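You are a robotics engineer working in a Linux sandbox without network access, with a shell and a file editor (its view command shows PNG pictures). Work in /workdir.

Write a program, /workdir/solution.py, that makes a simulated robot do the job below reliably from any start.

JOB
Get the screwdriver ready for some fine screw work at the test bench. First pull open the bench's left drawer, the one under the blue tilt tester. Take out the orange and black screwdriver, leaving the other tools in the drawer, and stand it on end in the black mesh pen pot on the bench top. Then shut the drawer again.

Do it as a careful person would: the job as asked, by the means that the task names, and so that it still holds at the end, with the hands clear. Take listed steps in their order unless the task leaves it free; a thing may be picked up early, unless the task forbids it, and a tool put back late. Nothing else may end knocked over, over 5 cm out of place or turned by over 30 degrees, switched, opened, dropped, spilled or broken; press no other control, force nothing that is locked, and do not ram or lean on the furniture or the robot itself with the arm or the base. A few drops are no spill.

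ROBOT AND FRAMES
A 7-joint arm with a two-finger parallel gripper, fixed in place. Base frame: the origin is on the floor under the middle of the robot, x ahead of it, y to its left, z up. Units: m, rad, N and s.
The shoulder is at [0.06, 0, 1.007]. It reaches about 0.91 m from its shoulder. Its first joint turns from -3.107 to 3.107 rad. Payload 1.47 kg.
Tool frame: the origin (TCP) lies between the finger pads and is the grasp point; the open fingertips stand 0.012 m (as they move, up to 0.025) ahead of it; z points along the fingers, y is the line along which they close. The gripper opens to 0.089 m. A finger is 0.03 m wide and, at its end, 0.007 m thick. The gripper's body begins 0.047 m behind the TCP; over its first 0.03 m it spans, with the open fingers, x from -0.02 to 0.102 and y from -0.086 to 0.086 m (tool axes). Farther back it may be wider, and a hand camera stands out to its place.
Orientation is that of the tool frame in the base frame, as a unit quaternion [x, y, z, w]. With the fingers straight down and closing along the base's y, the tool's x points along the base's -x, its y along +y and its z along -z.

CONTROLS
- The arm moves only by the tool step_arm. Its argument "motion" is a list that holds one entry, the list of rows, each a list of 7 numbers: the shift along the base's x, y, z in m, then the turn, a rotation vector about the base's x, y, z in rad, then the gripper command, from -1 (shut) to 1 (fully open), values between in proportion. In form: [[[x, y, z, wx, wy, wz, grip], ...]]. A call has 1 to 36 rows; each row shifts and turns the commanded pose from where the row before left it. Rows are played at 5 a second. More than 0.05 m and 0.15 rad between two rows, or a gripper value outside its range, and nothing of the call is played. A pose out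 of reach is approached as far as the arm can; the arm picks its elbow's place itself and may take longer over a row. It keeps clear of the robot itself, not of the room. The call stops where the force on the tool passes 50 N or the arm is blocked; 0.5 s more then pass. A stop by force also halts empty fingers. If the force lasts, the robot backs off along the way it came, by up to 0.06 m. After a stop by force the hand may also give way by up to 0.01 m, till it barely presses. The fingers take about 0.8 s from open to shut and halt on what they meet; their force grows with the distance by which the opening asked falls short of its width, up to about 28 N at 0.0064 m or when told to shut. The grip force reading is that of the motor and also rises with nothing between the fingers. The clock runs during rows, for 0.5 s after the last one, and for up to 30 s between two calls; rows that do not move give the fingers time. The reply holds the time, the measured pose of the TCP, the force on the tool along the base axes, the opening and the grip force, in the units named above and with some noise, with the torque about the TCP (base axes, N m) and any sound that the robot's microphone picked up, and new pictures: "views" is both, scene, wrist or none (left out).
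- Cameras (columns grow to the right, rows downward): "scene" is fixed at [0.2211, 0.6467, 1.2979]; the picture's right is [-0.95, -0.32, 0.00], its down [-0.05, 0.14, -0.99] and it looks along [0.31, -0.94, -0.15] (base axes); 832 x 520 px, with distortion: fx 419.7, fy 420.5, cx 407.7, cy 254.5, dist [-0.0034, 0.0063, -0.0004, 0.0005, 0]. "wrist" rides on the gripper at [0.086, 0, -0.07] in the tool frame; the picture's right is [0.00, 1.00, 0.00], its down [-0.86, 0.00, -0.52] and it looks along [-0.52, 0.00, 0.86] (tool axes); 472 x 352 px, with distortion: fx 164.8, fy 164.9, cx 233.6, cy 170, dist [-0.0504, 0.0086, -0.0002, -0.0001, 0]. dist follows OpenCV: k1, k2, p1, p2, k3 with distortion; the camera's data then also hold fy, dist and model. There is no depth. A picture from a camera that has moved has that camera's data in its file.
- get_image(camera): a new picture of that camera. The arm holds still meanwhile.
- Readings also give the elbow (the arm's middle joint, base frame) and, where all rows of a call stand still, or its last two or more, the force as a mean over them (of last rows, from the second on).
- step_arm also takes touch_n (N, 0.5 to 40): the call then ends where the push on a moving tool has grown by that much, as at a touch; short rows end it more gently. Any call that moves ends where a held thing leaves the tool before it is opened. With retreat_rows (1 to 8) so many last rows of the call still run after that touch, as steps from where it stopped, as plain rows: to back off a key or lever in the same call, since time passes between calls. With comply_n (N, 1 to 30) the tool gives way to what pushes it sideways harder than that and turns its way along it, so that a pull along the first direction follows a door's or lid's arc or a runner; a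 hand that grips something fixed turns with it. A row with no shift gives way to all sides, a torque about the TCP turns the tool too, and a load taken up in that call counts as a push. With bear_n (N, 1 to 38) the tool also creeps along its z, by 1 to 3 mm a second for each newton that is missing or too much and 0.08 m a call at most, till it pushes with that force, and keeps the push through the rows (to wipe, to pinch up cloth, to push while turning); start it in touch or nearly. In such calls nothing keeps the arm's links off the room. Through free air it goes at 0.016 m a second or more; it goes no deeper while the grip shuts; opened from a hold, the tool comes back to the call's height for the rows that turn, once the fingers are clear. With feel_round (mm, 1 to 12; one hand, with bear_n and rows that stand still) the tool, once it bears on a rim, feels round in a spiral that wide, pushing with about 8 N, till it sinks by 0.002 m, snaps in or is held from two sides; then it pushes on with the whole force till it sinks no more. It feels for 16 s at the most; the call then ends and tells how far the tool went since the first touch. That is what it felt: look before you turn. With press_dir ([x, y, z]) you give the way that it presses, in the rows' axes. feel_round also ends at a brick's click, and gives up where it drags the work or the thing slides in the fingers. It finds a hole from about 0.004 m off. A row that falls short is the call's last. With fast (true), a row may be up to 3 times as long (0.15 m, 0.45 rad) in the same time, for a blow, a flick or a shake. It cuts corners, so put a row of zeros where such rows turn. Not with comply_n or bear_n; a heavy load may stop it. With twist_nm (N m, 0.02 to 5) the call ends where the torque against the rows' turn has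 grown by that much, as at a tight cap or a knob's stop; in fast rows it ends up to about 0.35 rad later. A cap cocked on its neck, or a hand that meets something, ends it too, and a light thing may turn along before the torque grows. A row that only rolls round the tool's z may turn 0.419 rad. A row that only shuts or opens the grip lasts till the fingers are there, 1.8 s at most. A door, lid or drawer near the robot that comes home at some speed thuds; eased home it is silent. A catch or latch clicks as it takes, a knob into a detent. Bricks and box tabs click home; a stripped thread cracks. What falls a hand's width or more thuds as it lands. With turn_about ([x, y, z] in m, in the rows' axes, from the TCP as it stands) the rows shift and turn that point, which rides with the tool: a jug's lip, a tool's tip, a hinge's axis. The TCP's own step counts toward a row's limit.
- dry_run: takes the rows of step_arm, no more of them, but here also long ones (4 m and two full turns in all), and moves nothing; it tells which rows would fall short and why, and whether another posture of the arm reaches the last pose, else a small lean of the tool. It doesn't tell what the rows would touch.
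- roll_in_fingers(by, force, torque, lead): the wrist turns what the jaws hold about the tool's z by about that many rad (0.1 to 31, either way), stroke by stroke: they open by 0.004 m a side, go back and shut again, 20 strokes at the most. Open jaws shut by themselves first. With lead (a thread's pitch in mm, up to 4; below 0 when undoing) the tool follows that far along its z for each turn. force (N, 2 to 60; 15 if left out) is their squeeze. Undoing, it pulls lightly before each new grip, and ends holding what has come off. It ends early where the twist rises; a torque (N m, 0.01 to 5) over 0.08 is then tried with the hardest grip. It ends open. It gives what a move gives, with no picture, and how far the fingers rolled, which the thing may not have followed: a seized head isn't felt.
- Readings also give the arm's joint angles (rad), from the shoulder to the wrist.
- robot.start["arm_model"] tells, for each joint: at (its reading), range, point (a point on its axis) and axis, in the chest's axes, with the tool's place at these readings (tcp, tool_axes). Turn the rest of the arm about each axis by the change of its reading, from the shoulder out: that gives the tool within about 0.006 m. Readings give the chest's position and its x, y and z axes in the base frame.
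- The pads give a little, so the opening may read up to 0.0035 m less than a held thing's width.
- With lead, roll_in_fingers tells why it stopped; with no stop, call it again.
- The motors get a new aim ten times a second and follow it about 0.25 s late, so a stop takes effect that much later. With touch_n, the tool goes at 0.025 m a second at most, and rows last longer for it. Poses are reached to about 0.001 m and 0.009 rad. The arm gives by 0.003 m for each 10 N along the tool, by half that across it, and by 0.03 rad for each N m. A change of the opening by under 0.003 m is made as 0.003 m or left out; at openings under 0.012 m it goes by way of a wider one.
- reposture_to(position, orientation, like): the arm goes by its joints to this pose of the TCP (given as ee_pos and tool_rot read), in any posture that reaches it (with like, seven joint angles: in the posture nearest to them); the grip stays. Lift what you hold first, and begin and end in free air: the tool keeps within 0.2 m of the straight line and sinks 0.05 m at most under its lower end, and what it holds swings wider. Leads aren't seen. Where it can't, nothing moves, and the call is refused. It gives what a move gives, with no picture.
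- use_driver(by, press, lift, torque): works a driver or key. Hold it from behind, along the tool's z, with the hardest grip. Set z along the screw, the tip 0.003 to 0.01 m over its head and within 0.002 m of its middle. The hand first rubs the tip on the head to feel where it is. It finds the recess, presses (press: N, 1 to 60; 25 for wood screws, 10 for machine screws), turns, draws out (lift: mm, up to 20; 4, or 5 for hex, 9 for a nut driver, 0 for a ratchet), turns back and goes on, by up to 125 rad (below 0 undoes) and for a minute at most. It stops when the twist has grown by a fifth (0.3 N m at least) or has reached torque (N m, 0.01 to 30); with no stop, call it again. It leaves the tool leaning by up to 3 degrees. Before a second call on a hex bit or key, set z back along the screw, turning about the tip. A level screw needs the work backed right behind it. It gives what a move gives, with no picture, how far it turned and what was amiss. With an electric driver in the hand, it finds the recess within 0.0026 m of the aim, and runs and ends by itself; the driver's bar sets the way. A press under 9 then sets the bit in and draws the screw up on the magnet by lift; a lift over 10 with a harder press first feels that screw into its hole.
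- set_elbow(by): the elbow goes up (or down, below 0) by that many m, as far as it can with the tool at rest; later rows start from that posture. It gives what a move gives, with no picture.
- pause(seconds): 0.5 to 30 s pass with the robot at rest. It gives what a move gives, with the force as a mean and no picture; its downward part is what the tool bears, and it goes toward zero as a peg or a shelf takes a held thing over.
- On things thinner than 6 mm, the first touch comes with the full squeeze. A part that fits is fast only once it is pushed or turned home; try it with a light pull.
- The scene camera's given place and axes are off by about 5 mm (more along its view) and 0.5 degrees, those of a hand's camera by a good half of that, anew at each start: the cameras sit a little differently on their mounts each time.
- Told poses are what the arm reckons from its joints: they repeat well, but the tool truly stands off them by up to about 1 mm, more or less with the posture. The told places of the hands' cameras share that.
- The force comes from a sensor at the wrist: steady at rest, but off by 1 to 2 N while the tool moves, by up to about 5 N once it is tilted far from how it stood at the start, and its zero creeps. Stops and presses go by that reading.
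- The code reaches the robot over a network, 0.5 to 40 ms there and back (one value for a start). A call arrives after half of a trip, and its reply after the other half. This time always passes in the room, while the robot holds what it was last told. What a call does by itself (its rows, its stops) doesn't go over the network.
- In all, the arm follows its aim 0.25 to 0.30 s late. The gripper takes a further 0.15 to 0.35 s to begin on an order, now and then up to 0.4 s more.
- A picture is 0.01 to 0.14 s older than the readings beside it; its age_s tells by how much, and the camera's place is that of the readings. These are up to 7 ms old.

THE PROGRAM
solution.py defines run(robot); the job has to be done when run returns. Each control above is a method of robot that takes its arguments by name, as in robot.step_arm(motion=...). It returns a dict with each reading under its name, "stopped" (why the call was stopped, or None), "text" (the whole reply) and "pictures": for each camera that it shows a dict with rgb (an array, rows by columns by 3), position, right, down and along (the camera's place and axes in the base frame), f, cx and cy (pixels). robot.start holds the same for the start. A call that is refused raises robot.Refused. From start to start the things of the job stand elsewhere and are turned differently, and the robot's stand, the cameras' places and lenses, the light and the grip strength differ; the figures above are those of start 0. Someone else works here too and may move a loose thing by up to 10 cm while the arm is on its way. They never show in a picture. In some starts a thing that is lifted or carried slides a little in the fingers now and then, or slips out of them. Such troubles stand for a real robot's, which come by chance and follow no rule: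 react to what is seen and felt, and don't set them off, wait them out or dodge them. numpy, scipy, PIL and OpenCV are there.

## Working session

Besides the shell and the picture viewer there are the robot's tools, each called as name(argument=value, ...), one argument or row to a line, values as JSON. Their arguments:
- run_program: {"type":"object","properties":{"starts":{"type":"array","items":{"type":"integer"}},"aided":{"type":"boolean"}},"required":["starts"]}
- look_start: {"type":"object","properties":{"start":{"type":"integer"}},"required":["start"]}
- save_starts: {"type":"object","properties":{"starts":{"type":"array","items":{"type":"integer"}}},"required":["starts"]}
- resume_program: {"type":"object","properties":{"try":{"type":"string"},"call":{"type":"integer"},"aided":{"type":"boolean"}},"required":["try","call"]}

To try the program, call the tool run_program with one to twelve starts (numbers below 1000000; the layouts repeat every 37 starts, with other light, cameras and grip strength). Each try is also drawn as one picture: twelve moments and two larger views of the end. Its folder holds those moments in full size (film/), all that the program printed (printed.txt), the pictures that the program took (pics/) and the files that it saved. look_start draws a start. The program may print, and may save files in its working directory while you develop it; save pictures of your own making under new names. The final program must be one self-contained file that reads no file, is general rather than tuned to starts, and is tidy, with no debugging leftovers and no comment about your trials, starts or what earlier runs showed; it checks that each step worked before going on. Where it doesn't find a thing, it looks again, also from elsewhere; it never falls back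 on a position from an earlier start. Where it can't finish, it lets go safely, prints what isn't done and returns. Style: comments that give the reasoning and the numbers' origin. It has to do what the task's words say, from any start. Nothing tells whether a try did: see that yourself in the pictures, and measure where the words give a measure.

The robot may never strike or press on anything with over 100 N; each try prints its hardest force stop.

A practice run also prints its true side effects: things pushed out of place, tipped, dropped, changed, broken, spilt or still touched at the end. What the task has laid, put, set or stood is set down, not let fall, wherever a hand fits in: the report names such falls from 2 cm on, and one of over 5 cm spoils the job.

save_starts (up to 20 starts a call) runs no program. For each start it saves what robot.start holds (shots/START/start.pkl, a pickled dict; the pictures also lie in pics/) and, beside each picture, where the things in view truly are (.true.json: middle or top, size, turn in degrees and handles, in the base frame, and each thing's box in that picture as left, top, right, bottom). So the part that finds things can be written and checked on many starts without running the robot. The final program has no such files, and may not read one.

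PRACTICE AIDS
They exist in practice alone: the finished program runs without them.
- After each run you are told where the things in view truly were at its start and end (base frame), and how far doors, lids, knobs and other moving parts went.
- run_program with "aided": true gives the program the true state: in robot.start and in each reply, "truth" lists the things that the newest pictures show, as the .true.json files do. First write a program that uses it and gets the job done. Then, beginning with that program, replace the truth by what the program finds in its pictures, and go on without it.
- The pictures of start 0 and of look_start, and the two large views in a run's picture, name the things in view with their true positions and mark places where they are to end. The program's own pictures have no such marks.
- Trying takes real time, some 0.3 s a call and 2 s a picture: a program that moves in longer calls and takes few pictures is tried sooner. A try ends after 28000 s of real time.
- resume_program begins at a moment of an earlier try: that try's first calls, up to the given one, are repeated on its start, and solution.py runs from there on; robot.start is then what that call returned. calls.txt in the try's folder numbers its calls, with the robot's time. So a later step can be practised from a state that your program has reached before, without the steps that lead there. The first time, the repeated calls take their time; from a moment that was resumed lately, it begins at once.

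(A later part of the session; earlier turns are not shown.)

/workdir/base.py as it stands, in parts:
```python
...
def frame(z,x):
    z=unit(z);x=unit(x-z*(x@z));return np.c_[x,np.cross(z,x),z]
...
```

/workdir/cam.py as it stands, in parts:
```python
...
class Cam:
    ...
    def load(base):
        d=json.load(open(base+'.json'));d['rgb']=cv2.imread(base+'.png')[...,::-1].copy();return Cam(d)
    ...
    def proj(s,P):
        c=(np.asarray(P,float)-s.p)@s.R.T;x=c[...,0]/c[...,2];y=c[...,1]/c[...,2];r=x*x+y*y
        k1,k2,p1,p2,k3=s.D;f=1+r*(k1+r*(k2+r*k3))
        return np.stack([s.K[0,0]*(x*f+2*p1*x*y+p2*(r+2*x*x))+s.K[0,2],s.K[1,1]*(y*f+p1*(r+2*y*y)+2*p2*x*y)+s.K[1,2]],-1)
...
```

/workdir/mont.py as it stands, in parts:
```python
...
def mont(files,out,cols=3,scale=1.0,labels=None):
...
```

```bash
cd /workdir; mkdir -p src; cat > src/a_geom.py <<'E'
import cv2
import numpy as np
from scipy.optimize import minimize
from scipy.spatial.transform import Rotation

X, Y, Z = np.eye(3)


def unit(v):
    return np.asarray(v, float) / np.linalg.norm(v)


def turn(axis, degrees):
    return Rotation.from_rotvec(unit(axis) * np.radians(degrees)).as_matrix()


def rotvec(R):
    return Rotation.from_matrix(R).as_rotvec()


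def tool_axes(fingers, camera_side):
    """The orientation with z along `fingers` and x as near as can be to `camera_side`."""
    z = unit(fingers)
    x = unit(camera_side - z * (camera_side @ z))
    return np.column_stack([x, np.cross(z, x), z])


def between(a, b, shift=0.025, angle=0.1):
    """Even steps of a straight move from pose a (left out) to pose b."""
    d, w = b[0] - a[0], rotvec(b[1] @ a[1].T)
    n = int(max(1, np.ceil(np.linalg.norm(d) / shift), np.ceil(np.linalg.norm(w) / angle)))
    return [(a[0] + d * k / n, Rotation.from_rotvec(w * k / n).as_matrix() @ a[1]) for k in range(1, n + 1)]


def along(poses, **steps):
    return [poses[0]] + [s for a, b in zip(poses, poses[1:]) for s in between(a, b, **steps)]


def beads(a, b, r0, r1=None, n=2):
    """Spheres (x, y, z, radius) in a row."""
    return np.linspace([*a, r0], [*b, r0 if r1 is None else r1], n)


def fingertip(width):
    """How far the tips stand ahead of the TCP: they swing on 0.055 m links, 0.012 open to 0.025 shut."""
    return np.sqrt(0.055 ** 2 - (width / 2 - 0.009) ** 2) - 0.030


def hand_spheres(width):
    """The gripper and its camera at an opening, in the tool frame."""
    tip, y = fingertip(width), width / 2
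    parts = []
    for side in (-1, 1):
        for x in (-0.011, 0, 0.011):
            parts.append(beads((x, side * (y + 0.004), tip - 0.004), (x, side * (y + 0.006), tip - 0.035),
                               0.004, 0.006, 5))
        for x in (-0.006, 0.006):
            parts.append(beads((x, side * (y + 0.012), tip - 0.043), (x, side * (y + 0.028), tip - 0.063),
                               0.010, 0.013, 3))
            parts.append(beads((x, side * (y + 0.028), tip - 0.075), (x, side * 0.042, -0.09), 0.013))
        parts.append(beads((0, side * 0.02, -0.085), (0, side * 0.012, -0.135), 0.036, 0.04, 3))
        parts.append(beads((0.086, side * 0.008, -0.067), (0.092, side * 0.008, -0.085), 0.019))
    parts.append(beads((0.08, 0, -0.095), (0.045, 0, -0.135), 0.012, n=4))
    parts.append(beads((-0.04, 0, -0.105), (-0.04, 0, -0.125), 0.022))
    parts.append(beads((0, 0, -0.17), (0, 0, -0.25), 0.046, n=4))
    return np.vstack(parts)
E
cat > src/b_arm.py <<'E'
class Arm:
    """Kinematics for whole batches of postures (rows of seven joint angles)."""

    def __init__(self, start):
        model, chest = start["arm_model"], np.array(start["chest position"])
        self.at, self.range = np.array(model["at"]), np.array(model["range"])
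        self.points = np.array(model["point"]) + chest
        self.axes = np.array([unit(a) for a in model["axis"]])
        self.tcp = np.array(model["tcp"]) + chest
        self.tool = Rotation.from_quat(start["tool_rot"]).as_matrix()
        self.shoulder = self.points[1]
        self.cross = [np.cross(a, np.eye(3)).T for a in self.axes]

    def forward(self, Q):
        """TCP, orientation, and each joint's point and axis."""
        R, t = np.tile(np.eye(3), (len(Q), 1, 1)), np.zeros((len(Q), 3))
        points, axes = [], []
        for i, K in enumerate(self.cross):
            points.append(R @ self.points[i] + t)
            axes.append(R @ self.axes[i])
            angle = (Q[:, i] - self.at[i])[:, None, None]
            R = R @ (np.eye(3) + np.sin(angle) * K + (1 - np.cos(angle)) * (K @ K))
            t = points[-1] - R @ self.points[i]
        return R @ self.tcp + t, R @ self.tool, np.stack(points, 1), np.stack(axes, 1)

    def towards(self, Q, pose, damping=1e-6):
        """One step of least joint motion to the pose; also the error that it sets out to remove."""
        p, R, points, axes = self.forward(Q)
        J = np.concatenate([np.cross(axes, p[:, None] - points), axes], 2)
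        error = np.hstack([pose[0] - p, rotvec(pose[1] @ R.transpose(0, 2, 1))])
        step = J @ np.linalg.solve(J.transpose(0, 2, 1) @ J + damping * np.eye(6), error[..., None])
        return step[..., 0], np.linalg.norm(error, axis=1)

    def postures(self, pose, seeds=150):
        """Many different postures that reach the pose."""
        Q = np.random.default_rng(0).uniform(*self.range.T, (seeds, 7))
        for _ in range(30):
            step, error = self.towards(Q, pose, 1e-4)
            Q = Q + step / np.maximum(1, np.abs(step).max(1, keepdims=True) / 0.6)
            Q = (Q + np.pi) % (2 * np.pi) - np.pi
        return Q[(error < 1e-3) & (self.joint_room(Q) > 0.1)]

    def follow(self, Q, poses):
        """The postures along a path. step_arm takes the least joint motion, so they can be foretold."""
        trail, strain = [], np.zeros(len(Q))
        for pose in poses:
            before = Q
            for _ in range(2):
                step, error = self.towards(Q, pose)
                Q = Q + np.clip(step, -0.5, 0.5)
            strain = np.maximum(strain, np.abs(Q - before).max(1) + 10 * error)
            trail.append(Q)
        return np.stack(trail, 1), strain

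    def joint_room(self, Q):
        return np.minimum(Q - self.range[:, 0], self.range[:, 1] - Q).min(-1)

    def link_spheres(self, Q):
        """Centres and radii of spheres round upper arm, elbow, forearm and wrist."""
        _, _, P, A = self.forward(Q)
        shoulder, elbow, wrist = P[:, 1], P[:, 3], P[:, 4]
        balls = [(shoulder + A[:, 1] * 0.06, 0.06), (shoulder + A[:, 2] * 0.1 + A[:, 1] * 0.05, 0.06),
                 (shoulder + A[:, 2] * 0.17, 0.055), (shoulder + A[:, 2] * 0.24, 0.055),
                 (elbow, 0.06), (elbow - A[:, 3] * 0.06, 0.055),
                 (wrist - A[:, 4] * 0.28 - A[:, 3] * 0.05, 0.05), (wrist - A[:, 4] * 0.21, 0.05),
                 (wrist - A[:, 4] * 0.14, 0.05), (wrist - A[:, 4] * 0.07 - A[:, 5] * 0.03, 0.05),
                 (wrist - A[:, 5] * 0.045, 0.048), (wrist, 0.05)]
        return np.stack([c for c, _ in balls], 1), np.array([r for _, r in balls])
E
cat > t2.py <<'E'
import pickle
exec(open('src/a_geom.py').read());exec(open('src/b_arm.py').read())
from cam import *; from mont import mont
o=[]
for s in (7,14,18,25,16,2):
    st=pickle.load(open(f'shots/{s}/start.pkl','rb'));A=Arm(st);c=Cam(st['pictures']['scene'])
    Q=np.array([st['joint angles']]);p,R,_,_=A.forward(Q);h=hand_spheres(0.0888)
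    C,r=A.link_spheres(Q);C=np.vstack([C[0],h[:,:3]@R[0].T+p[0]]);r=np.r_[r,h[:,3]]
    im=cv2.resize(np.clip(c.rgb[...,::-1]*1.4,0,255).astype(np.uint8),None,fx=2,fy=2)
    m=np.zeros(im.shape[:2],np.uint8)
    for k,(P,rr) in enumerate(zip(C,r)):
        uv=c.proj(P)*2;rad=int(2*rr*c.K[0,0]/((P-c.p)@c.R[2]))
        if k<12: cv2.circle(im,(int(uv[0]),int(uv[1])),rad,(0,0,255),1)
        else: cv2.circle(m,(int(uv[0]),int(uv[1])),rad,255,-1)
    cv2.drawContours(im,cv2.findContours(m,cv2.RETR_LIST,cv2.CHAIN_APPROX_NONE)[0],-1,(0,255,0),1)
    x=int(np.clip(c.proj(C).mean(0)[0]*2-350+(-200 if s in(14,18) else 200),0,1664-760));o.append(im[:760,x:x+760])
mont(o,'v/a.png',3,0.8)
E
python3 t2.py
```

```text
(no output)
```

View /workdir/v/a.png

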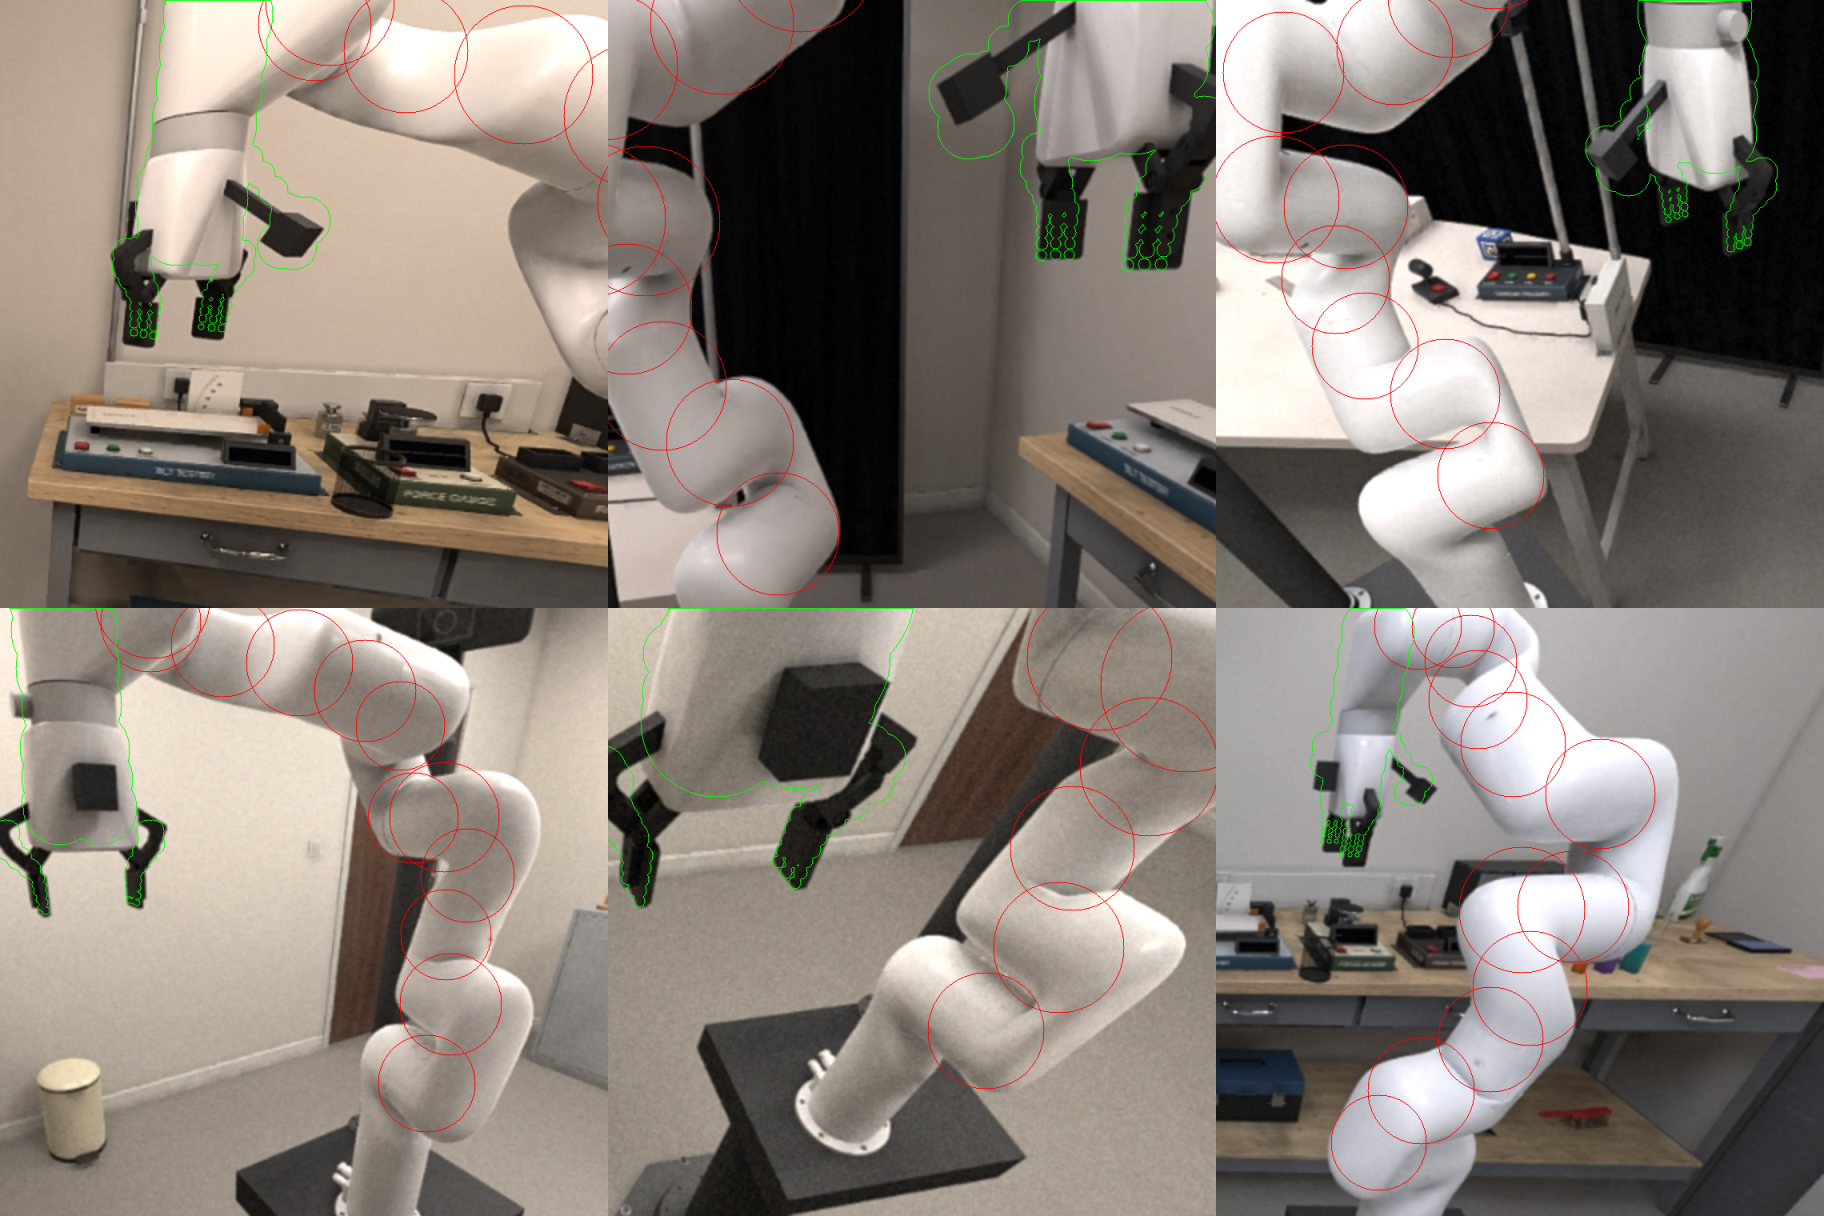

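```bash
cd /workdir; python3 - <<'E'
s=open('src/b_arm.py').read()
i=s.index("        balls = [");j=s.index("        return np.stack([c for")
s=s[:i]+'''        balls = [(shoulder + A[:, 1] * 0.085, 0.06), (shoulder + A[:, 2] * 0.11 + A[:, 1] * 0.085, 0.06),
                 (shoulder + A[:, 2] * 0.12, 0.06), (shoulder + A[:, 2] * 0.21, 0.055),
                 (elbow, 0.06), (elbow - A[:, 3] * 0.09, 0.06),
                 (wrist - A[:, 4] * 0.29 - A[:, 3] * 0.085, 0.06), (wrist - A[:, 4] * 0.25 - A[:, 3] * 0.02, 0.055),
                 (wrist - A[:, 4] * 0.17, 0.05), (wrist - A[:, 4] * 0.09 + A[:, 5] * 0.03, 0.055),
                 (wrist + A[:, 5] * 0.045, 0.05), (wrist - A[:, 5] * 0.02, 0.05)]
'''+s[j:]
open('src/b_arm.py','w').write(s)
s=open('src/a_geom.py').read()
s=s.replace('''        parts.append(beads((0.086, side * 0.008, -0.067), (0.092, side * 0.008, -0.085), 0.019))
    parts.append(beads((0.08, 0, -0.095), (0.045, 0, -0.135), 0.012, n=4))
''','''        parts.append(beads((0, side * 0.012, -0.066), (0, side * 0.034, -0.066), 0.021))
        parts.append(beads((0.087, side * 0.006, -0.073), (0.089, side * 0.006, -0.083), 0.018))
    parts.append(beads((0.075, 0, -0.088), (0.045, 0, -0.11), 0.012, n=3))
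''').replace("(0, 0, -0.25), 0.046, n=4)","(0, 0, -0.25), 0.055, 0.046, 4)")
open('src/a_geom.py','w').write(s)
E
sed -i 's/(7,14,18,25,16,2)/(19,8,1,25,20,2)/' t2.py; sed -i 's/(-200 if s in(14,18) else 200)/60/; s/3,0.8)/3,0.65)/' t2.py; python3 t2.py
```

```text
(no output)
```

View /workdir/v/a.png

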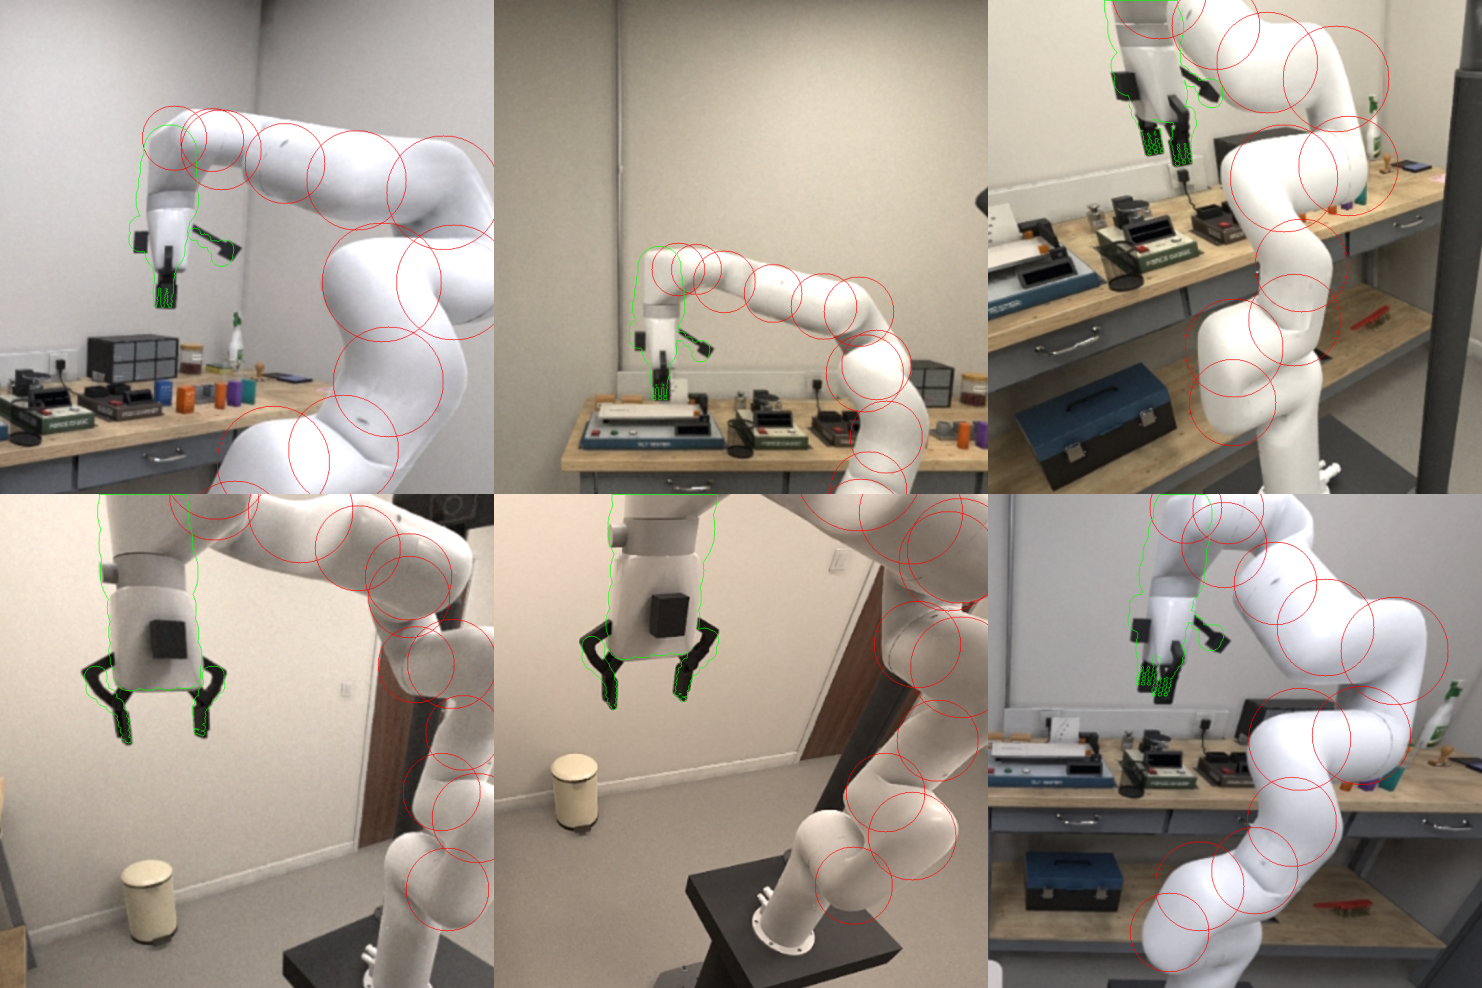

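```bash
cd /workdir; cat >> src/b_arm.py <<'E'

    def own_gap(self, links, radii, hand, hand_radii):
        """Least gap of forearm and hand to the upper arm and to the stand (column, plate, camera mast)."""
        far = np.concatenate([links[:, 8:], hand], 1)
        far_radii = np.r_[radii[8:], hand_radii]
        upper = np.linalg.norm(far[:, :, None] - links[:, None, :4], axis=-1) - far_radii[:, None] - radii[:4]
        sx, sy, sz = self.shoulder
        plate = sz - 0.267
        stand = np.array([[sx, sy, 0, sx, sy, sz + 0.01, 0.065], [-0.14, -0.135, 0, 0.155, 0.215, plate, 0],
                          [-0.11, 0.175, 0, -0.11, 0.175, 1.7, 0.04], [-0.11, 0.175, 1.55, -0.05, 0.175, 1.7, 0.1]])
        return np.minimum.reduce([upper.min((1, 2)), gap(far, far_radii, stand),
                                  gap(links[:, 3:8], radii[3:8], stand[1:])])


def gap(centres, radii, blocks):
    """Least gap between spheres (last but one axis) and blocks: rows of low corner, high corner, rounding."""
    least = np.full(centres.shape[:-2], np.inf)
    for block in blocks:
        out = np.maximum(block[:3] - centres, centres - block[3:6])
        distance = np.linalg.norm(np.maximum(out, 0), axis=-1) + np.minimum(out.max(-1), 0)
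        least = np.minimum(least, (distance - radii).min(-1) - block[6])
    return least
E
cat > t3.py <<'E'
import pickle,json,re,time
exec(open('src/a_geom.py').read());exec(open('src/b_arm.py').read())
np.set_printoptions(precision=2,suppress=True,linewidth=200)
def bench(s):
    d=[t for t in json.load(open(f'shots/{s}/pics/000_scene.true.json'))['things'] if 'drawer' in t['name']][0]
    a=unit(d['axis']);return np.array(d['handles'][0])*[1,1,0],np.column_stack([np.cross(Z,a),-a,Z])
hs=hand_spheres(0.03);hs=hs[hs[:,3]>0.012]
def own(A,Q):
    p,R,_,_=A.forward(Q);L,r=A.link_spheres(Q)
    return A.own_gap(L,r,p[:,None]+hs[:,:3]@R.transpose(0,2,1),hs[:,3])
if __name__=='__main__':
  for s in (14,9,27):
    A=Arm(pickle.load(open(f'shots/{s}/start.pkl','rb')))
    Q=np.array([np.array(m.split(),float) for m in re.findall(r' q \[([^\]]*)\]',open(f'runs/005_start{s}/printed.txt').read())])
    print(s,own(A,Q)*100)
  seen=set()
  for s in range(37):
    O,B=bench(s)
    if tuple(O) in seen: continue
    seen.add(tuple(O))
    A=Arm(pickle.load(open(f'shots/{s}/start.pkl','rb')))
    out=[];t=time.time()
    def ev(P):
        P=[(O+B@p,B@R) for p,R in along(P)]
        Q=A.postures(P[0])
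        if not len(Q): return -9
        T,st=A.follow(Q,P);n,k,_=T.shape
        sc=np.minimum.reduce([A.joint_room(T).min(1)/0.25,own(A,T.reshape(-1,7)).reshape(n,k).min(1)/0.04,(0.4-st)/0.15])
        return sc.max()
    for side in (1,-1):
      for yaw in (-30,-15,0,15,30):
        R=turn(Z,yaw)@tool_axes(turn(X,-12)@Y,side*X);H=Z*0.798
        out.append(ev([(H-R[:,2]*0.07,R),(H,R),(H-Y*0.14,R),(H-Y*0.14-R[:,2]*0.035,R)]))
    o2=[]
    for u in (0,-0.1,-0.2):
        R=tool_axes(-Z,X);p=np.array([u,0.047-0.14,0.85])
        o2.append(ev([(p+Z*0.06,R),(p,R),(p-Y*0.265,R),(p-Y*0.265+Z*0.06,R)]))
    print(s,O[:2],np.array(out),np.array(o2),'%.1f'%(time.time()-t))
E
python3 t3.py
```

```text
14 [11.21  6.35  2.53 10.2  11.6  11.6   9.42  9.42  7.96  8.12 -0.92 -0.92  1.29 15.77 16.08 15.82 15.82  2.27  2.33  1.7  16.6  16.57]
9 [ 2.14  1.25  4.79 12.84 13.66 13.66  9.96  9.68 11.96 11.96  4.9   5.06  3.66  7.37  9.68  9.35  9.35 -1.61 -1.4  -1.86  9.04  9.01]
27 [-1.31  6.42  7.16 14.22 15.   15.   12.61 12.61 14.   14.18  5.5   5.5   3.73 16.56 17.83 17.62 17.65  6.81  6.97  9.02 17.54 17.62]
0 [ 0.6  -0.34] [2.08 2.03 1.56 0.61 1.88 2.08 2.03 1.75 0.87 1.87] [1.87 1.9  1.81] 0.6
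1 [ 0.18 -0.67] [2.02 1.98 1.45 1.08 1.87 2.01 1.97 1.42 0.9  1.88] [1.84 1.78 1.61] 0.6
2 [ 0.14 -0.72] [1.92 1.9  1.51 1.69 1.91 1.91 1.81 1.69 1.62 1.82] [1.66 1.58 1.26] 0.6
4 [ 0.23 -0.67] [2.   1.98 1.77 1.09 1.9  2.   1.98 1.89 1.07 1.88] [1.82 1.73 1.33] 0.6
5 [ 0.18 -0.72] [1.89 1.9  1.83 1.5  1.73 1.89 1.89 1.83 1.31 1.78] [1.65 1.48 0.61] 0.6
7 [ 0.53 -0.41] [2.03 2.01 0.64 1.29 1.98 2.04 2.01 0.82 1.3  2.  ] [1.58 1.87 1.9 ] 0.6
8 [ 0.23 -0.62] [2.08 2.04 1.86 0.99 1.51 2.07 2.04 1.86 1.04 1.48] [1.87 1.9  1.78] 0.6
9 [ 0.53 -0.34] [2.08 1.97 1.19 0.9  1.8  2.08 1.98 1.19 0.89 1.81] [1.13 1.35 1.97] 0.6
12 [ 0.23 -0.72] [1.87 1.92 1.79 1.28 1.72 1.86 1.91 1.79 1.36 1.71] [ 1.58  1.27 -9.  ] 0.6
14 [0.62 0.14] [2.1  1.9  1.39 0.71 1.56 2.1  1.88 1.36 0.68 1.56] [1.02 1.56 1.91] 0.6
17 [ 0.64 -0.38] [1.99 1.97 1.92 0.95 1.83 2.   1.97 1.79 1.07 1.87] [1.81 1.74 1.46] 0.6
22 [ 0.14 -0.67] [2.02 1.99 1.44 1.22 1.98 2.01 1.94 1.34 1.22 1.95] [1.84 1.82 1.73] 0.6
23 [ 0.18 -0.62] [2.07 2.04 1.34 0.61 1.96 2.07 2.03 1.34 0.6  1.95] [1.8  1.92 1.86] 0.6
```

```bash
cd /workdir; cat > src/c_room.py <<'E'
# Bench frame: origin on the floor under the shut drawer's handle, x to the right along the bench,
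# y into the bench, z up. The furniture's own measures were triangulated from hand camera pictures.
TOP, EDGE, LEFT_END = 0.900, -0.012, -0.405  # the top's height, front edge and left end
TOP_UNDERSIDE = 0.860
BAR = 0.798                                  # the handle bar's height; it is 0.012 thick
PANEL_FACE, PANEL_BACK, PANEL_TOP = 0.038, 0.057, 0.858
FLOOR, SIDE, SIDE_TOP = 0.747, 0.278, 0.832  # the drawer's floor, and its side walls' inner face and top
TRAVEL = 0.415
POT_RADIUS, POT_HEIGHT, POT_FLOOR = 0.040, 0.098, 0.005
LENGTH, HANDLE, HANDLE_RADIUS = 0.204, 0.103, 0.0165  # the screwdriver


class Bench:
    """Where the bench stands, how far its drawer is out, and what the arm has to keep clear of."""

    def __init__(self, x, y, degrees):
        self.place = np.array([x, y, degrees], float)
        self.origin, self.axes = np.array([x, y, 0.0]), turn(Z, degrees)
        self.opened = 0.0
        self.pot = None

    def to_base(self, pose):
        return self.origin + self.axes @ pose[0], self.axes @ pose[1]

    def local(self, points):
        return (points - self.origin) @ self.axes

    def blocks(self, drawer=True, pot=True):
        out = self.opened
        rows = [[LEFT_END, EDGE, TOP_UNDERSIDE, 2, 1, TOP, 0], [-0.37, PANEL_FACE, 0, 2, 1, TOP, 0],
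                [0.45, -0.01, 0.78, 2, 1, 0.81, 0], [-3, 0.7, 0, 3, 1, 3, 0],   # other handles, wall
                [-0.33, 0.05, TOP, 0.11, 1, 0.95, 0], [0.2, 0.05, TOP, 2, 1, 0.96, 0],  # instruments
                [-0.33, 0.08, TOP, 2, 1, 0.99, 0], [-0.33, 0.17, TOP, 2, 1, 1.08, 0]]
        if drawer:
            rows += [[-0.29, PANEL_FACE - out, 0.73, 0.29, PANEL_BACK - out, PANEL_TOP, 0],
                     [-0.065, -out, BAR, 0.065, PANEL_FACE - out, BAR, 0.007],
                     [-0.29, PANEL_FACE - out, 0.73, 0.29, 1, FLOOR, 0],
                     [-0.3, PANEL_FACE - out, 0.73, -SIDE, 1, SIDE_TOP, 0],
                     [SIDE, PANEL_FACE - out, 0.73, 0.3, 1, SIDE_TOP, 0]]
        if pot and self.pot is not None:
            rows.append([*(self.pot - 0.03), TOP, *(self.pot + 0.03), TOP + POT_HEIGHT - 0.01, 0.012])
        return np.array(rows, float)


def sweep(poses, spheres):
    """The centres of spheres that ride with the tool, at each of the poses."""
    return np.array([p + spheres[:, :3] @ R.T for p, R in poses])


def path_gap(poses, spheres, blocks):
    return gap(sweep(along(poses), spheres), spheres[:, 3], blocks).min()
E
cat > src/d_move.py <<'E'
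class Trouble(Exception):
    """A step did not work."""


OPEN = 0.0888
STILL = [0.0] * 6


class Mover:
    """Moves the arm. Poses are (position, orientation matrix) in the bench frame."""

    def __init__(self, robot):
        self.robot, self.arm = robot, Arm(robot.start)
        self.bench = None
        self.asked_width = OPEN
        self.body = np.array([s for s in hand_spheres(0.05) if s[3] > 0.012])
        self.note(robot.start, resync=True)

    def note(self, reply, resync=False):
        self.reply = reply
        self.q = np.array(reply["joint angles"])
        self.measured = np.array(reply["ee_pos"]), Rotation.from_quat(reply["tool_rot"]).as_matrix()
        if resync or reply["stopped"]:
            self.commanded = self.measured
        return reply

    def to_base(self, pose):
        return self.bench.to_base(pose) if self.bench else pose

    @property
    def pose(self):
        return self.bench.local(self.measured[0]), self.bench.axes.T @ self.measured[1]

    @property
    def width(self):
        return self.reply["width"]

    def play(self, rows, **options):
        grip = float(np.clip(2 * self.asked_width / OPEN - 1, -1, 1))
        for first in range(0, len(rows), 36):
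            part = [[*map(float, row), grip] for row in rows[first:first + 36]]
            reply = self.robot.step_arm(motion=[part], **options)
            self.note(reply)
            if reply["stopped"]:
                break
        return reply["stopped"]

    def move(self, *poses, speed=0.15, **options):
        """Straight moves through the poses; returns why the arm stopped early, if it did."""
        path = along([self.commanded] + [self.to_base(p) for p in poses], shift=speed / 5, angle=0.12)
        self.commanded = path[-1]
        return self.play([np.r_[b[0] - a[0], rotvec(b[1] @ a[1].T)] for a, b in zip(path, path[1:])], **options)

    def reach(self, *poses, **options):
        """A move that has to get to its end."""
        stopped = self.move(*poses, **options)
        if stopped or np.linalg.norm(self.measured[0] - self.commanded[0]) > 0.008:
            self.commanded = self.measured
            raise Trouble(f"the hand did not get there ({stopped or 'out of reach'})")

    def grip(self, width):
        self.asked_width = width
        self.play([STILL] * 3)

    def look(self):
        """A hand camera picture with the arm at rest, as pictures lag behind the readings."""
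        self.play([STILL] * 2, views="wrist")
        return Camera(self.reply["pictures"]["wrist"], self.bench)

    def ease(self, trail, blocks, hand=None):
        """How comfortable rows of postures are at their worst: 1 is ample, below 0 will not do."""
        count, steps, _ = trail.shape
        Q = trail.reshape(-1, 7)
        p, R, _, _ = self.arm.forward(Q)
        links, radii = self.arm.link_spheres(Q)
        body = p[:, None] + self.body[:, :3] @ R.transpose(0, 2, 1)
        # The spheres are up to 0.02 m too big where the arm folds, and up to 0.02 m too small elsewhere.
        marks = [(self.arm.joint_room(Q) - 0.03) / 0.25,
                 (self.arm.own_gap(links, radii, body, self.body[:, 3]) + 0.015) / 0.05]
        if self.bench:
            marks.append((gap(self.bench.local(links), radii, blocks) - 0.02) / 0.04)
            if hand is not None:
                centres = self.bench.local(p[:, None] + hand[:, :3] @ R.transpose(0, 2, 1))
                marks.append((gap(centres, hand[:, 3], blocks) - 0.008) / 0.015)
        else:
            marks.append((p[:, 2] - 1.12) / 0.05)  # nothing is known of the room: stay above all furniture
        return np.minimum.reduce(marks).reshape(count, steps).min(1)

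    def rate(self, Q, poses, blocks):
        """The ease of a path of straight moves when begun in each of the postures Q."""
        trail, strain = self.arm.follow(Q, along([self.to_base(p) for p in poses]))
        # Near a singular posture the joints race, and the arm may come out on another branch.
        return np.minimum(self.ease(trail, blocks), (0.4 - strain) / 0.15)

    def route(self, goal, blocks):
        """Postures through which the joints can run straight to the goal, or None."""
        hand = hand_spheres(self.asked_width)

        def ease(starts, ends):
            share = np.linspace(0, 1, 24)[1:, None]
            return self.ease(starts[:, None] * (1 - share) + ends[:, None] * share, blocks, hand)

        here = self.q[None]
        needed = min(0.3, self.ease(here[None], blocks, hand)[0] - 0.05)
        if ease(here, goal[None])[0] > needed:
            return [goal]
        spread = np.linspace(0.2, 1.0, 120)[:, None] * np.random.default_rng(1).normal(size=(120, 7))
        vias = (self.q + goal) / 2 + spread
        vias = vias[self.ease(vias[:, None], blocks, hand) > 0.5]
        if len(vias):
            fine = np.minimum(ease(np.tile(here, (len(vias), 1)), vias), ease(vias, np.tile(goal, (len(vias), 1))))
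            if fine.max() > needed:
                return [vias[np.argmax(fine > needed)], goal]
        return None

    def swing(self, postures):
        """Goes by the joints, in pieces short enough that the tool keeps to the way that was checked."""
        for goal in postures:
            pieces = int(np.ceil(np.abs(goal - self.q).max() / 1.0))
            for q in np.linspace(self.q, goal, pieces + 1)[1:]:
                p, R, _, _ = self.arm.forward(q[None])
                self.note(self.robot.reposture_to(position=p[0].tolist(), like=q.tolist(),
                                                  orientation=Rotation.from_matrix(R[0]).as_quat().tolist()))
                self.play([STILL])
                self.commanded = self.measured
                if np.abs(self.q - q).max() > 0.35:
                    raise Trouble("the arm did not take the posture asked")

    def begin(self, options, blocks=None, enough=0.25):
        """Of the (cost, poses) options, goes to the start of the best in a posture that lasts; returns its index."""
        around = self.bench.blocks() if self.bench else None
        found = []
        for index, (cost, poses) in sorted(enumerate(options), key=lambda o: o[1][0]):
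            if found and cost > sorted(f[0] for f in found)[:4][-1]:
                break
            first = self.to_base(poses[0])
            near, strain = self.arm.follow(self.q[None], between(self.measured, first))
            Q = np.vstack([near[strain < 1, -1], self.arm.postures(first)])
            if not len(Q):
                continue
            ease = self.rate(Q, poses, around if blocks is None else blocks)
            total = cost + 3 * (1 - np.minimum(ease, 1)) + 0.25 * np.linalg.norm(Q - self.q, axis=1)
            found += [(total[k], index, Q[k], ease[k]) for k in np.argsort(total)[:6] if ease[k] > enough]
        for total, index, q, ease in sorted(found, key=lambda f: f[0])[:12]:
            way = self.route(q, around)
            if way:
                log('begin', index, len(options), 'cost %.2f total %.2f ease %.2f' % (options[index][0], total, ease), q, len(way))  # DEV
                try:
                    self.swing(way)
                    return index
                except self.robot.Refused:
                    log('refused')  # DEV
                    continue
        return None
E
cat > src/e_cam.py <<'E'
class Camera:
    """A picture with its camera's place, in the bench frame (or the base frame, with no bench)."""

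    def __init__(self, picture, bench=None):
        self.picture = picture
        self.position = np.array(picture["position"], float)
        self.axes = np.array([picture["right"], picture["down"], picture["along"]], float)
        if bench:
            self.position, self.axes = bench.local(self.position), self.axes @ bench.axes
        self.focal = np.array([picture["f"], picture.get("fy", picture["f"])])
        self.centre = np.array([picture["cx"], picture["cy"]])
        self.dist = np.array(picture.get("dist", np.zeros(5)), float)
E
cat > src/g_job_aided.py <<'E'
def truth(m, name):
    x = [t for t in m.reply.get('truth') or [] if name in t['name']]
    return x[0] if x else None


def true_driver(m):
    t = truth(m, 'screwdriver')
    if t is None: return None
    c, h = m.bench.local(np.array(t['centre'])), m.bench.local(np.array(t['handles'][0]))
    d = unit(c - h)
    return c - d * LENGTH / 2, d


def snap(m, label):
    cam = m.look()
    REC.append((label, cam.picture, m.reply.get('truth'), m.bench.place if m.bench else None, m.bench.opened if m.bench else 0, m.measured, m.width))
    if m.bench:
        d, p = true_driver(m), truth(m, 'pot')
        P, R = m.pose
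        log('SNAP', label, 'tcp', P, 'drv', d, 'inhand', d and ((d[0] - P) @ R, d[1] @ R), 'pot', p and (m.bench.local(np.array(p['centre'])), p['tilt']))
    return cam


def pitched(degrees, camera_side=Z, yaw=0):
    """Fingers towards the bench, so many degrees below level, then turned about the vertical."""
    ahead = turn(X, -degrees)
    return turn(Z, yaw) @ ahead @ tool_axes(Y, camera_side)


BY_HAND = 0.14


def by_handle(m, goal):
    b = m.bench
    options = []
    for side in (X, -X):
        for yaw in (0, -12, 12, -24, 24):
            R = pitched(12, side, yaw)
            a, e = Z * BAR - Y * b.opened - R[:, 2] * 0.003, Z * BAR - Y * goal - R[:, 2] * 0.003
            options.append((abs(yaw) / 30, [(a - R[:, 2] * 0.06, R), (a, R), (e, R), (e - R[:, 2] * 0.05, R)]))
    m.grip(0.036)
    pre, at, end, away = options[m.begin(options)][1]
    m.reach(pre)
    snap(m, 'handle')
    m.reach((at[0] - at[1][:, 2] * 0.03, at[1]))
    m.reach(at, touch_n=6)
    m.grip(0)
    log('width', m.width)
    if goal > 0:
        m.move(end, speed=0.06, comply_n=10)
    else:
        m.move((end[0] - Y * 0.015, end[1]), speed=0.06, comply_n=10)
        m.commanded = m.measured
        m.move((m.pose[0] + Y * 0.025, m.pose[1]), touch_n=10, speed=0.02)
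    m.commanded = m.measured
    log('slid', m.pose[0], m.width, m.reply['text'][:400])
    b.opened = goal
    m.grip(0.036)
    m.reach((m.pose[0] - at[1][:, 2] * 0.05, at[1]))


def by_panel(m, goal):
    b = m.bench
    options = []
    mid = (PANEL_FACE + PANEL_BACK) / 2
    play = np.sign(goal - b.opened) * 0.006
    for side in (X, -X):
        for x in (0, -0.1, -0.2):
            R = tool_axes(-Z, side)
            a, e = np.array([x, mid - b.opened, PANEL_TOP - 0.002]), np.array([x, mid - goal - play, PANEL_TOP - 0.002])
            options.append((abs(x) * 4, [(a + Z * 0.06, R), (a, R), (e, R), (e + Z * 0.06 + Y * play, R)]))
    m.grip(0.042)
    was = b.opened
    b.opened = max(goal, was); blocks = b.blocks(); b.opened = was
    pre, at, end, away = options[m.begin(options, blocks)][1]
    m.reach(pre)
    snap(m, 'panel')
    m.reach((at[0] + Z * 0.03, at[1]))
    m.reach(at, touch_n=6)
    m.grip(0.032)
    m.reach(end, speed=0.07)
    log('slid', m.pose[0], m.width, m.reply['contact_force'])
    b.opened = goal
    m.reach((end[0] + Y * play, end[1]), away)
    snap(m, 'panel after')


def driver_spheres(butt, d):
    return np.vstack([beads(butt + d * 0.015, butt + d * (HANDLE - 0.012), HANDLE_RADIUS, 0.013, 6),
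                      beads(butt + d * HANDLE, butt + d * (LENGTH - 0.004), 0.004, n=9)])


LEAN = 12


def standing(grip, pot, heading, tip_height, tip_offset):
    """The tool's pose that has the held screwdriver lean away from the hand with its tip at that place."""
    butt, d = grip
    want = turn(Z, heading) @ turn(X, -LEAN) @ tool_axes(-Z, Y)
    R = want @ tool_axes(d, Z).T
    tip = np.r_[pot, tip_height] + turn(Z, heading) @ Y * tip_offset
    return tip - R @ (butt + d * LENGTH), R


def grasps(b, butt, d):
    across = unit(np.cross(Z, d))
    blocks = b.blocks()
    hand = hand_spheres(0.05)
    out = []
    for side in (-1, 1):
        for theta in (-20, -10, 0, 10, 20):
            for roll in (0, -8, 8, -15, 15):
                for s in (0.05, 0.038, 0.062):
                    R = turn(d, roll) @ turn(across, -theta) @ tool_axes(-Z, side * d)
                    centre = butt + d * s
                    tips = hand[hand[:, 2] > -0.005]
                    low = ((tips[:, :3] @ R.T)[:, 2] - tips[:, 3]).min()
                    back = max(0.006, (FLOOR + 0.0045 - centre[2] - low) / -R[2, 2])
                    if back > 0.019: continue
                    p = centre - R[:, 2] * back
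                    pre = (p - R[:, 2] * 0.03 + Z * 0.10, R)
                    g = path_gap([pre, (p - R[:, 2] * 0.03, R), (p, R)], hand, np.delete(blocks, 10, 0))
                    if g < 0.004 or path_gap([(p, R)], hand[hand[:, 3] > 0.012], blocks) < 0.012: continue
                    cost = (side > 0) * 2 + abs(theta - 10) / 25 + abs(roll) / 12 + abs(s - 0.05) * 20 + max(0, 0.016 - g) * 150
                    out.append((cost, pre, (p, R), (side, theta, roll, s, round(back, 4), round(g, 4))))
    return sorted(out, key=lambda o: o[0])


def carry_paths(b, at, grip):
    p, R = at
    lifted = (np.r_[p[:2], 0.92], R)
    for heading in (0, 25, -25, 50, -50):
        over = standing(grip, b.pot, heading, TOP + POT_HEIGHT + 0.025, -0.01)
        hover = (over[0] - turn(Z, heading) @ Y * 0.11, over[1])
        down = standing(grip, b.pot, heading, TOP + POT_FLOOR, 0.01)
        away = (down[0] - down[1][:, 2] * 0.07, down[1])
        flat = turn(Z, heading) @ turn(X, -90 + LEAN) @ turn(Z, -heading) @ over[1]
        stage = np.array([(p[0] + hover[0][0]) / 2, -0.19, 1.0])
        w = rotvec(flat @ R.T)
        ways = [w] + ([w - unit(w) * 2 * np.pi] if np.linalg.norm(w) > 2.0 else [])
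        for w in ways:
            half = ((lifted[0] + stage) / 2 + Z * 0.02, Rotation.from_rotvec(w / 2).as_matrix() @ R)
            yield abs(heading) / 60 + np.linalg.norm(w) / 6, heading, [lifted, half, (stage, flat), hover, over, down, away]


def run(robot):
    try:
        job(robot)
    finally:
        pickle.dump(REC, open('rec.pkl', 'wb'))


def job(robot):
    m = Mover(robot)
    t = truth(m, 'drawer'); a = unit(t['axis'])
    real = Bench(*t['handles'][0][:2], round(np.degrees(np.arctan2(a[1], a[0])) - 270))
    real.pot = real.local(np.array(truth(m, 'pot')['centre']))[:2]
    sh = m.arm.shoulder
    out = unit((m.measured[0] - sh) * [1, 1, 0])
    m.begin([(0, [(sh * [1, 1, 0] + out * 0.42 + Z * 1.25, tool_axes(out - Z * 0.9, Z))])])
    snap(m, 'survey')
    m.bench = b = real
    for x, y, z, pitch in ((-0.05, -0.17, 1.12, 45), (-0.02, -0.17, 0.93, 22)):
        m.begin([(abs(yaw) / 30, [(np.array([x, y, z]), pitched(pitch, Z, yaw))]) for yaw in (0, -15, 15, -30)])
        snap(m, 'bench')
    by_handle(m, BY_HAND)
    by_panel(m, 0.405)
    m.grip(OPEN)
    for attempt in range(3):
        m.grip(OPEN)
        for x, y, z, R in ((0, -0.25, 1.02, pitched(62, Z)), (-0.12, -0.27, 0.95, pitched(65, Z))):
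            m.begin([(abs(yaw) / 30, [(np.array([x, y, z]), turn(Z, yaw) @ R)]) for yaw in (0, -15, 15, -30, 30)])
            snap(m, 'drawer')
            drv = true_driver(m)
            if truth(m, 'pot'): b.pot = b.local(np.array(truth(m, 'pot')['centre']))[:2]
        if drv is None or drv[0][2] > 0.8:
            log('not in drawer'); break
        options, info = [], []
        for cost, pre, at, tag in grasps(b, *drv)[:12]:
            grip = (drv[0] - at[0]) @ at[1], drv[1] @ at[1]
            for more, heading, path in carry_paths(b, at, grip):
                load = np.vstack([m.body, driver_spheres(*grip)])
                if path_gap(path[:4], load, b.blocks()) > 0.015 and path_gap(path[3:], m.body, b.blocks()) > 0.005:
                    options.append((cost + more, [pre, at] + path)); info.append((tag, heading, grip))
        m.grip(0.05)
        k = m.begin(options)
        if k is None:
            log('NO PLAN', len(options)); return
        tag, heading, grip = info[k]; log('grasp', tag, heading)
        pre, at, lifted, half, stage, hover, over, down, away = options[k][1]
        m.reach(pre); snap(m, 'pre')
        now = true_driver(m)
        if np.linalg.norm(now[0] - drv[0]) > 0.004: log('MOVED'); continue
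        m.reach((at[0] - at[1][:, 2] * 0.03, at[1])); snap(m, 'pre2')
        if np.linalg.norm(true_driver(m)[0] - drv[0]) > 0.004: log('MOVED2'); m.reach(pre); continue
        log(m.move(at, touch_n=5))
        m.grip(0); log('width', m.width, m.reply['contact_force']); snap(m, 'gripped')
        lost = False
        for name, ps in (('lifted', [lifted]), ('stage', [half, stage]), ('hover', [hover])):
            log(m.move(*ps), m.width, m.q, m.reply['text'][-200:] if m.reply['stopped'] else ''); snap(m, name)
            if m.width < 0.02: lost = True; log('LOST'); break
        if lost:
            m.reach((m.pose[0] + Z * 0.05, m.pose[1])); continue
        if truth(m, 'pot'): b.pot = b.local(np.array(truth(m, 'pot')['centre']))[:2]
        now = true_driver(m); P, R = m.pose
        grip = (now[0] - P) @ R, now[1] @ R
        log(m.move(standing(grip, b.pot, heading, TOP + POT_HEIGHT + 0.025, -0.01), speed=0.1)); snap(m, 'over')
        if m.width < 0.02: log('LOST'); continue
        log(m.move(standing(grip, b.pot, heading, TOP + POT_FLOOR + 0.015, -0.01), touch_n=4)); snap(m, 'in')
        log(m.move(standing(grip, b.pot, heading, TOP + POT_FLOOR + 0.012, 0.009), speed=0.04))
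        log(m.move(standing(grip, b.pot, heading, TOP - 0.008, 0.009), touch_n=2.5, speed=0.01), m.reply['contact_force']); snap(m, 'down')
        m.grip(0.05); snap(m, 'let go')
        m.grip(0.07)
        m.reach((m.pose[0] - m.pose[1][:, 2] * 0.08, m.pose[1]), speed=0.06); snap(m, 'away')
        break
    by_panel(m, BY_HAND)
    by_handle(m, 0)
    m.begin([(abs(yaw) / 30, [(np.array([0.1, -0.17, 1.12]), pitched(35, Z, yaw))]) for yaw in (0, -15, 15, -30)])
    snap(m, 'end')
    log('END', truth(m, 'screwdriver'))
E
cat > src/z_dev.py <<'E'
import pickle, sys
np.set_printoptions(precision=3, suppress=True, linewidth=250)
REC = []
def log(*a):
    with open('log.txt', 'a') as f: print(*a, file=f)
E
cat src/a_geom.py src/z_dev.py src/b_arm.py src/c_room.py src/d_move.py src/e_cam.py src/g_job_aided.py > solution.py; python3 -c "import solution"
```

```text
(no output)
```

run_program(
  starts=[14,9],
  aided=true,
)

```text
start 14: the program ran to its end; ended at 73 s after 54 calls; force stops 0; side effects: none; picture: runs/006_start14/film.png
truly, at the start (base frame, m): left test bench drawer middle [0.799, 0.135, 0.778], slid to 0.0 (shut 0.0, open 0.415); pen pot middle [0.635, -0.02, 0.949], turned 0.0 degrees
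truly, at the end (base frame, m): left test bench drawer middle [0.395, 0.135, 0.778], slid to 0.4039 (shut 0.0, open 0.415); cross screwdriver middle [0.599, 0.206, 0.762], turned -73.0 degrees; pen pot middle [0.635, -0.02, 0.949], turned 0.0 degrees; thick hex key middle [0.44, 0.23, 0.749], turned -2.0 degrees; thin hex key middle [0.425, 0.115, 0.749], turned 2.0 degrees; return key middle [0.706, 0.315, 0.943], slid to -0.0 (shut 0.0, open 0.005); pliers middle [0.442, -0.045, 0.755], turned 6.0 degrees; start key middle [0.706, 0.375, 0.943], slid to -0.0 (shut 0.0, open 0.005); tilt tester power switch middle [0.706, 0.435, 0.945], turned to -7.0 degrees (shut -7.0, open 7.0)
truly, parts that move: left test bench drawer slides from 0 (shut) to 415 (open) mm: 0 at the start, 0 to 403.9 on the way, 403.9 at the end; zero key slides from 0 (shut) to 5 (open) mm: -0 at the start, -0 to -0 on the way, -0 at the end; gauge power switch turns from -7 (shut) to 7 (open) degrees: -7 at the start, -7 to -7 on the way, -7 at the end; return key slides from 0 (shut) to 5 (open) mm: -0 at the start, -0 to -0 on the way, -0 at the end; start key slides from 0 (shut) to 5 (open) mm: -0 at the start, -0 to -0 on the way, -0 at the end; tilt tester power switch turns from -7 (shut) to 7 (open) degrees: -7 at the start, -7 to -7 on the way, -7 at the end; tilt plate turns from 0 (shut) to 45 (open) degrees: -0 at the start, -0 to -0 on the way, -0 at the end; gauge pad slides from 0 (shut) to 20 (open) mm: -0 at the start, -0 to -0 on the way, -0 at the end

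start 9: the program ran to its end; ended at 72 s after 54 calls; force stops 0; side effects: none; picture: runs/006_start9/film.png
truly, at the start (base frame, m): left test bench drawer middle [0.661, -0.469, 0.778], slid to 0.0 (shut 0.0, open 0.415); pen pot middle [0.435, -0.463, 0.949], turned -45.0 degrees; gauge power switch middle [0.429, -0.57, 0.95], turned to -7.0 degrees (shut -7.0, open 7.0)
truly, at the end (base frame, m): left test bench drawer middle [0.374, -0.182, 0.778], slid to 0.4056 (shut 0.0, open 0.415); cross screwdriver middle [0.53, 0.002, 0.762], turned 118.0 degrees; pen pot middle [0.435, -0.463, 0.949], turned -45.0 degrees; thick hex key middle [0.54, -0.267, 0.749], turned -47.0 degrees; thin hex key middle [0.448, -0.337, 0.749], turned -43.0 degrees; return key middle [0.722, -0.276, 0.943], slid to -0.0 (shut 0.0, open 0.005); pliers middle [0.28, -0.343, 0.755], turned -39.0 degrees; start key middle [0.764, -0.234, 0.943], slid to -0.0 (shut 0.0, open 0.005); tilt tester power switch middle [0.807, -0.191, 0.945], turned to -7.0 degrees (shut -7.0, open 7.0)
truly, parts that move: left test bench drawer slides from 0 (shut) to 415 (open) mm: 0 at the start, 0 to 405.6 on the way, 405.6 at the end; gauge power switch turns from -7 (shut) to 7 (open) degrees: -7 at the start, -7 to -7 on the way, -7 at the end; zero key slides from 0 (shut) to 5 (open) mm: -0 at the start, -0 to -0 on the way, -0 at the end; return key slides from 0 (shut) to 5 (open) mm: -0 at the start, -0 to -0 on the way, -0 at the end; start key slides from 0 (shut) to 5 (open) mm: -0 at the start, -0 to -0 on the way, -0 at the end; tilt tester power switch turns from -7 (shut) to 7 (open) degrees: -7 at the start, -7 to -7 on the way, -7 at the end;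 tilt plate turns from 0 (shut) to 45 (open) degrees: -0 at the start, -0 to -0 on the way, -0 at the end; gauge pad slides from 0 (shut) to 20 (open) mm: -0 at the start, -0 to -0 on the way, -0 at the end
```

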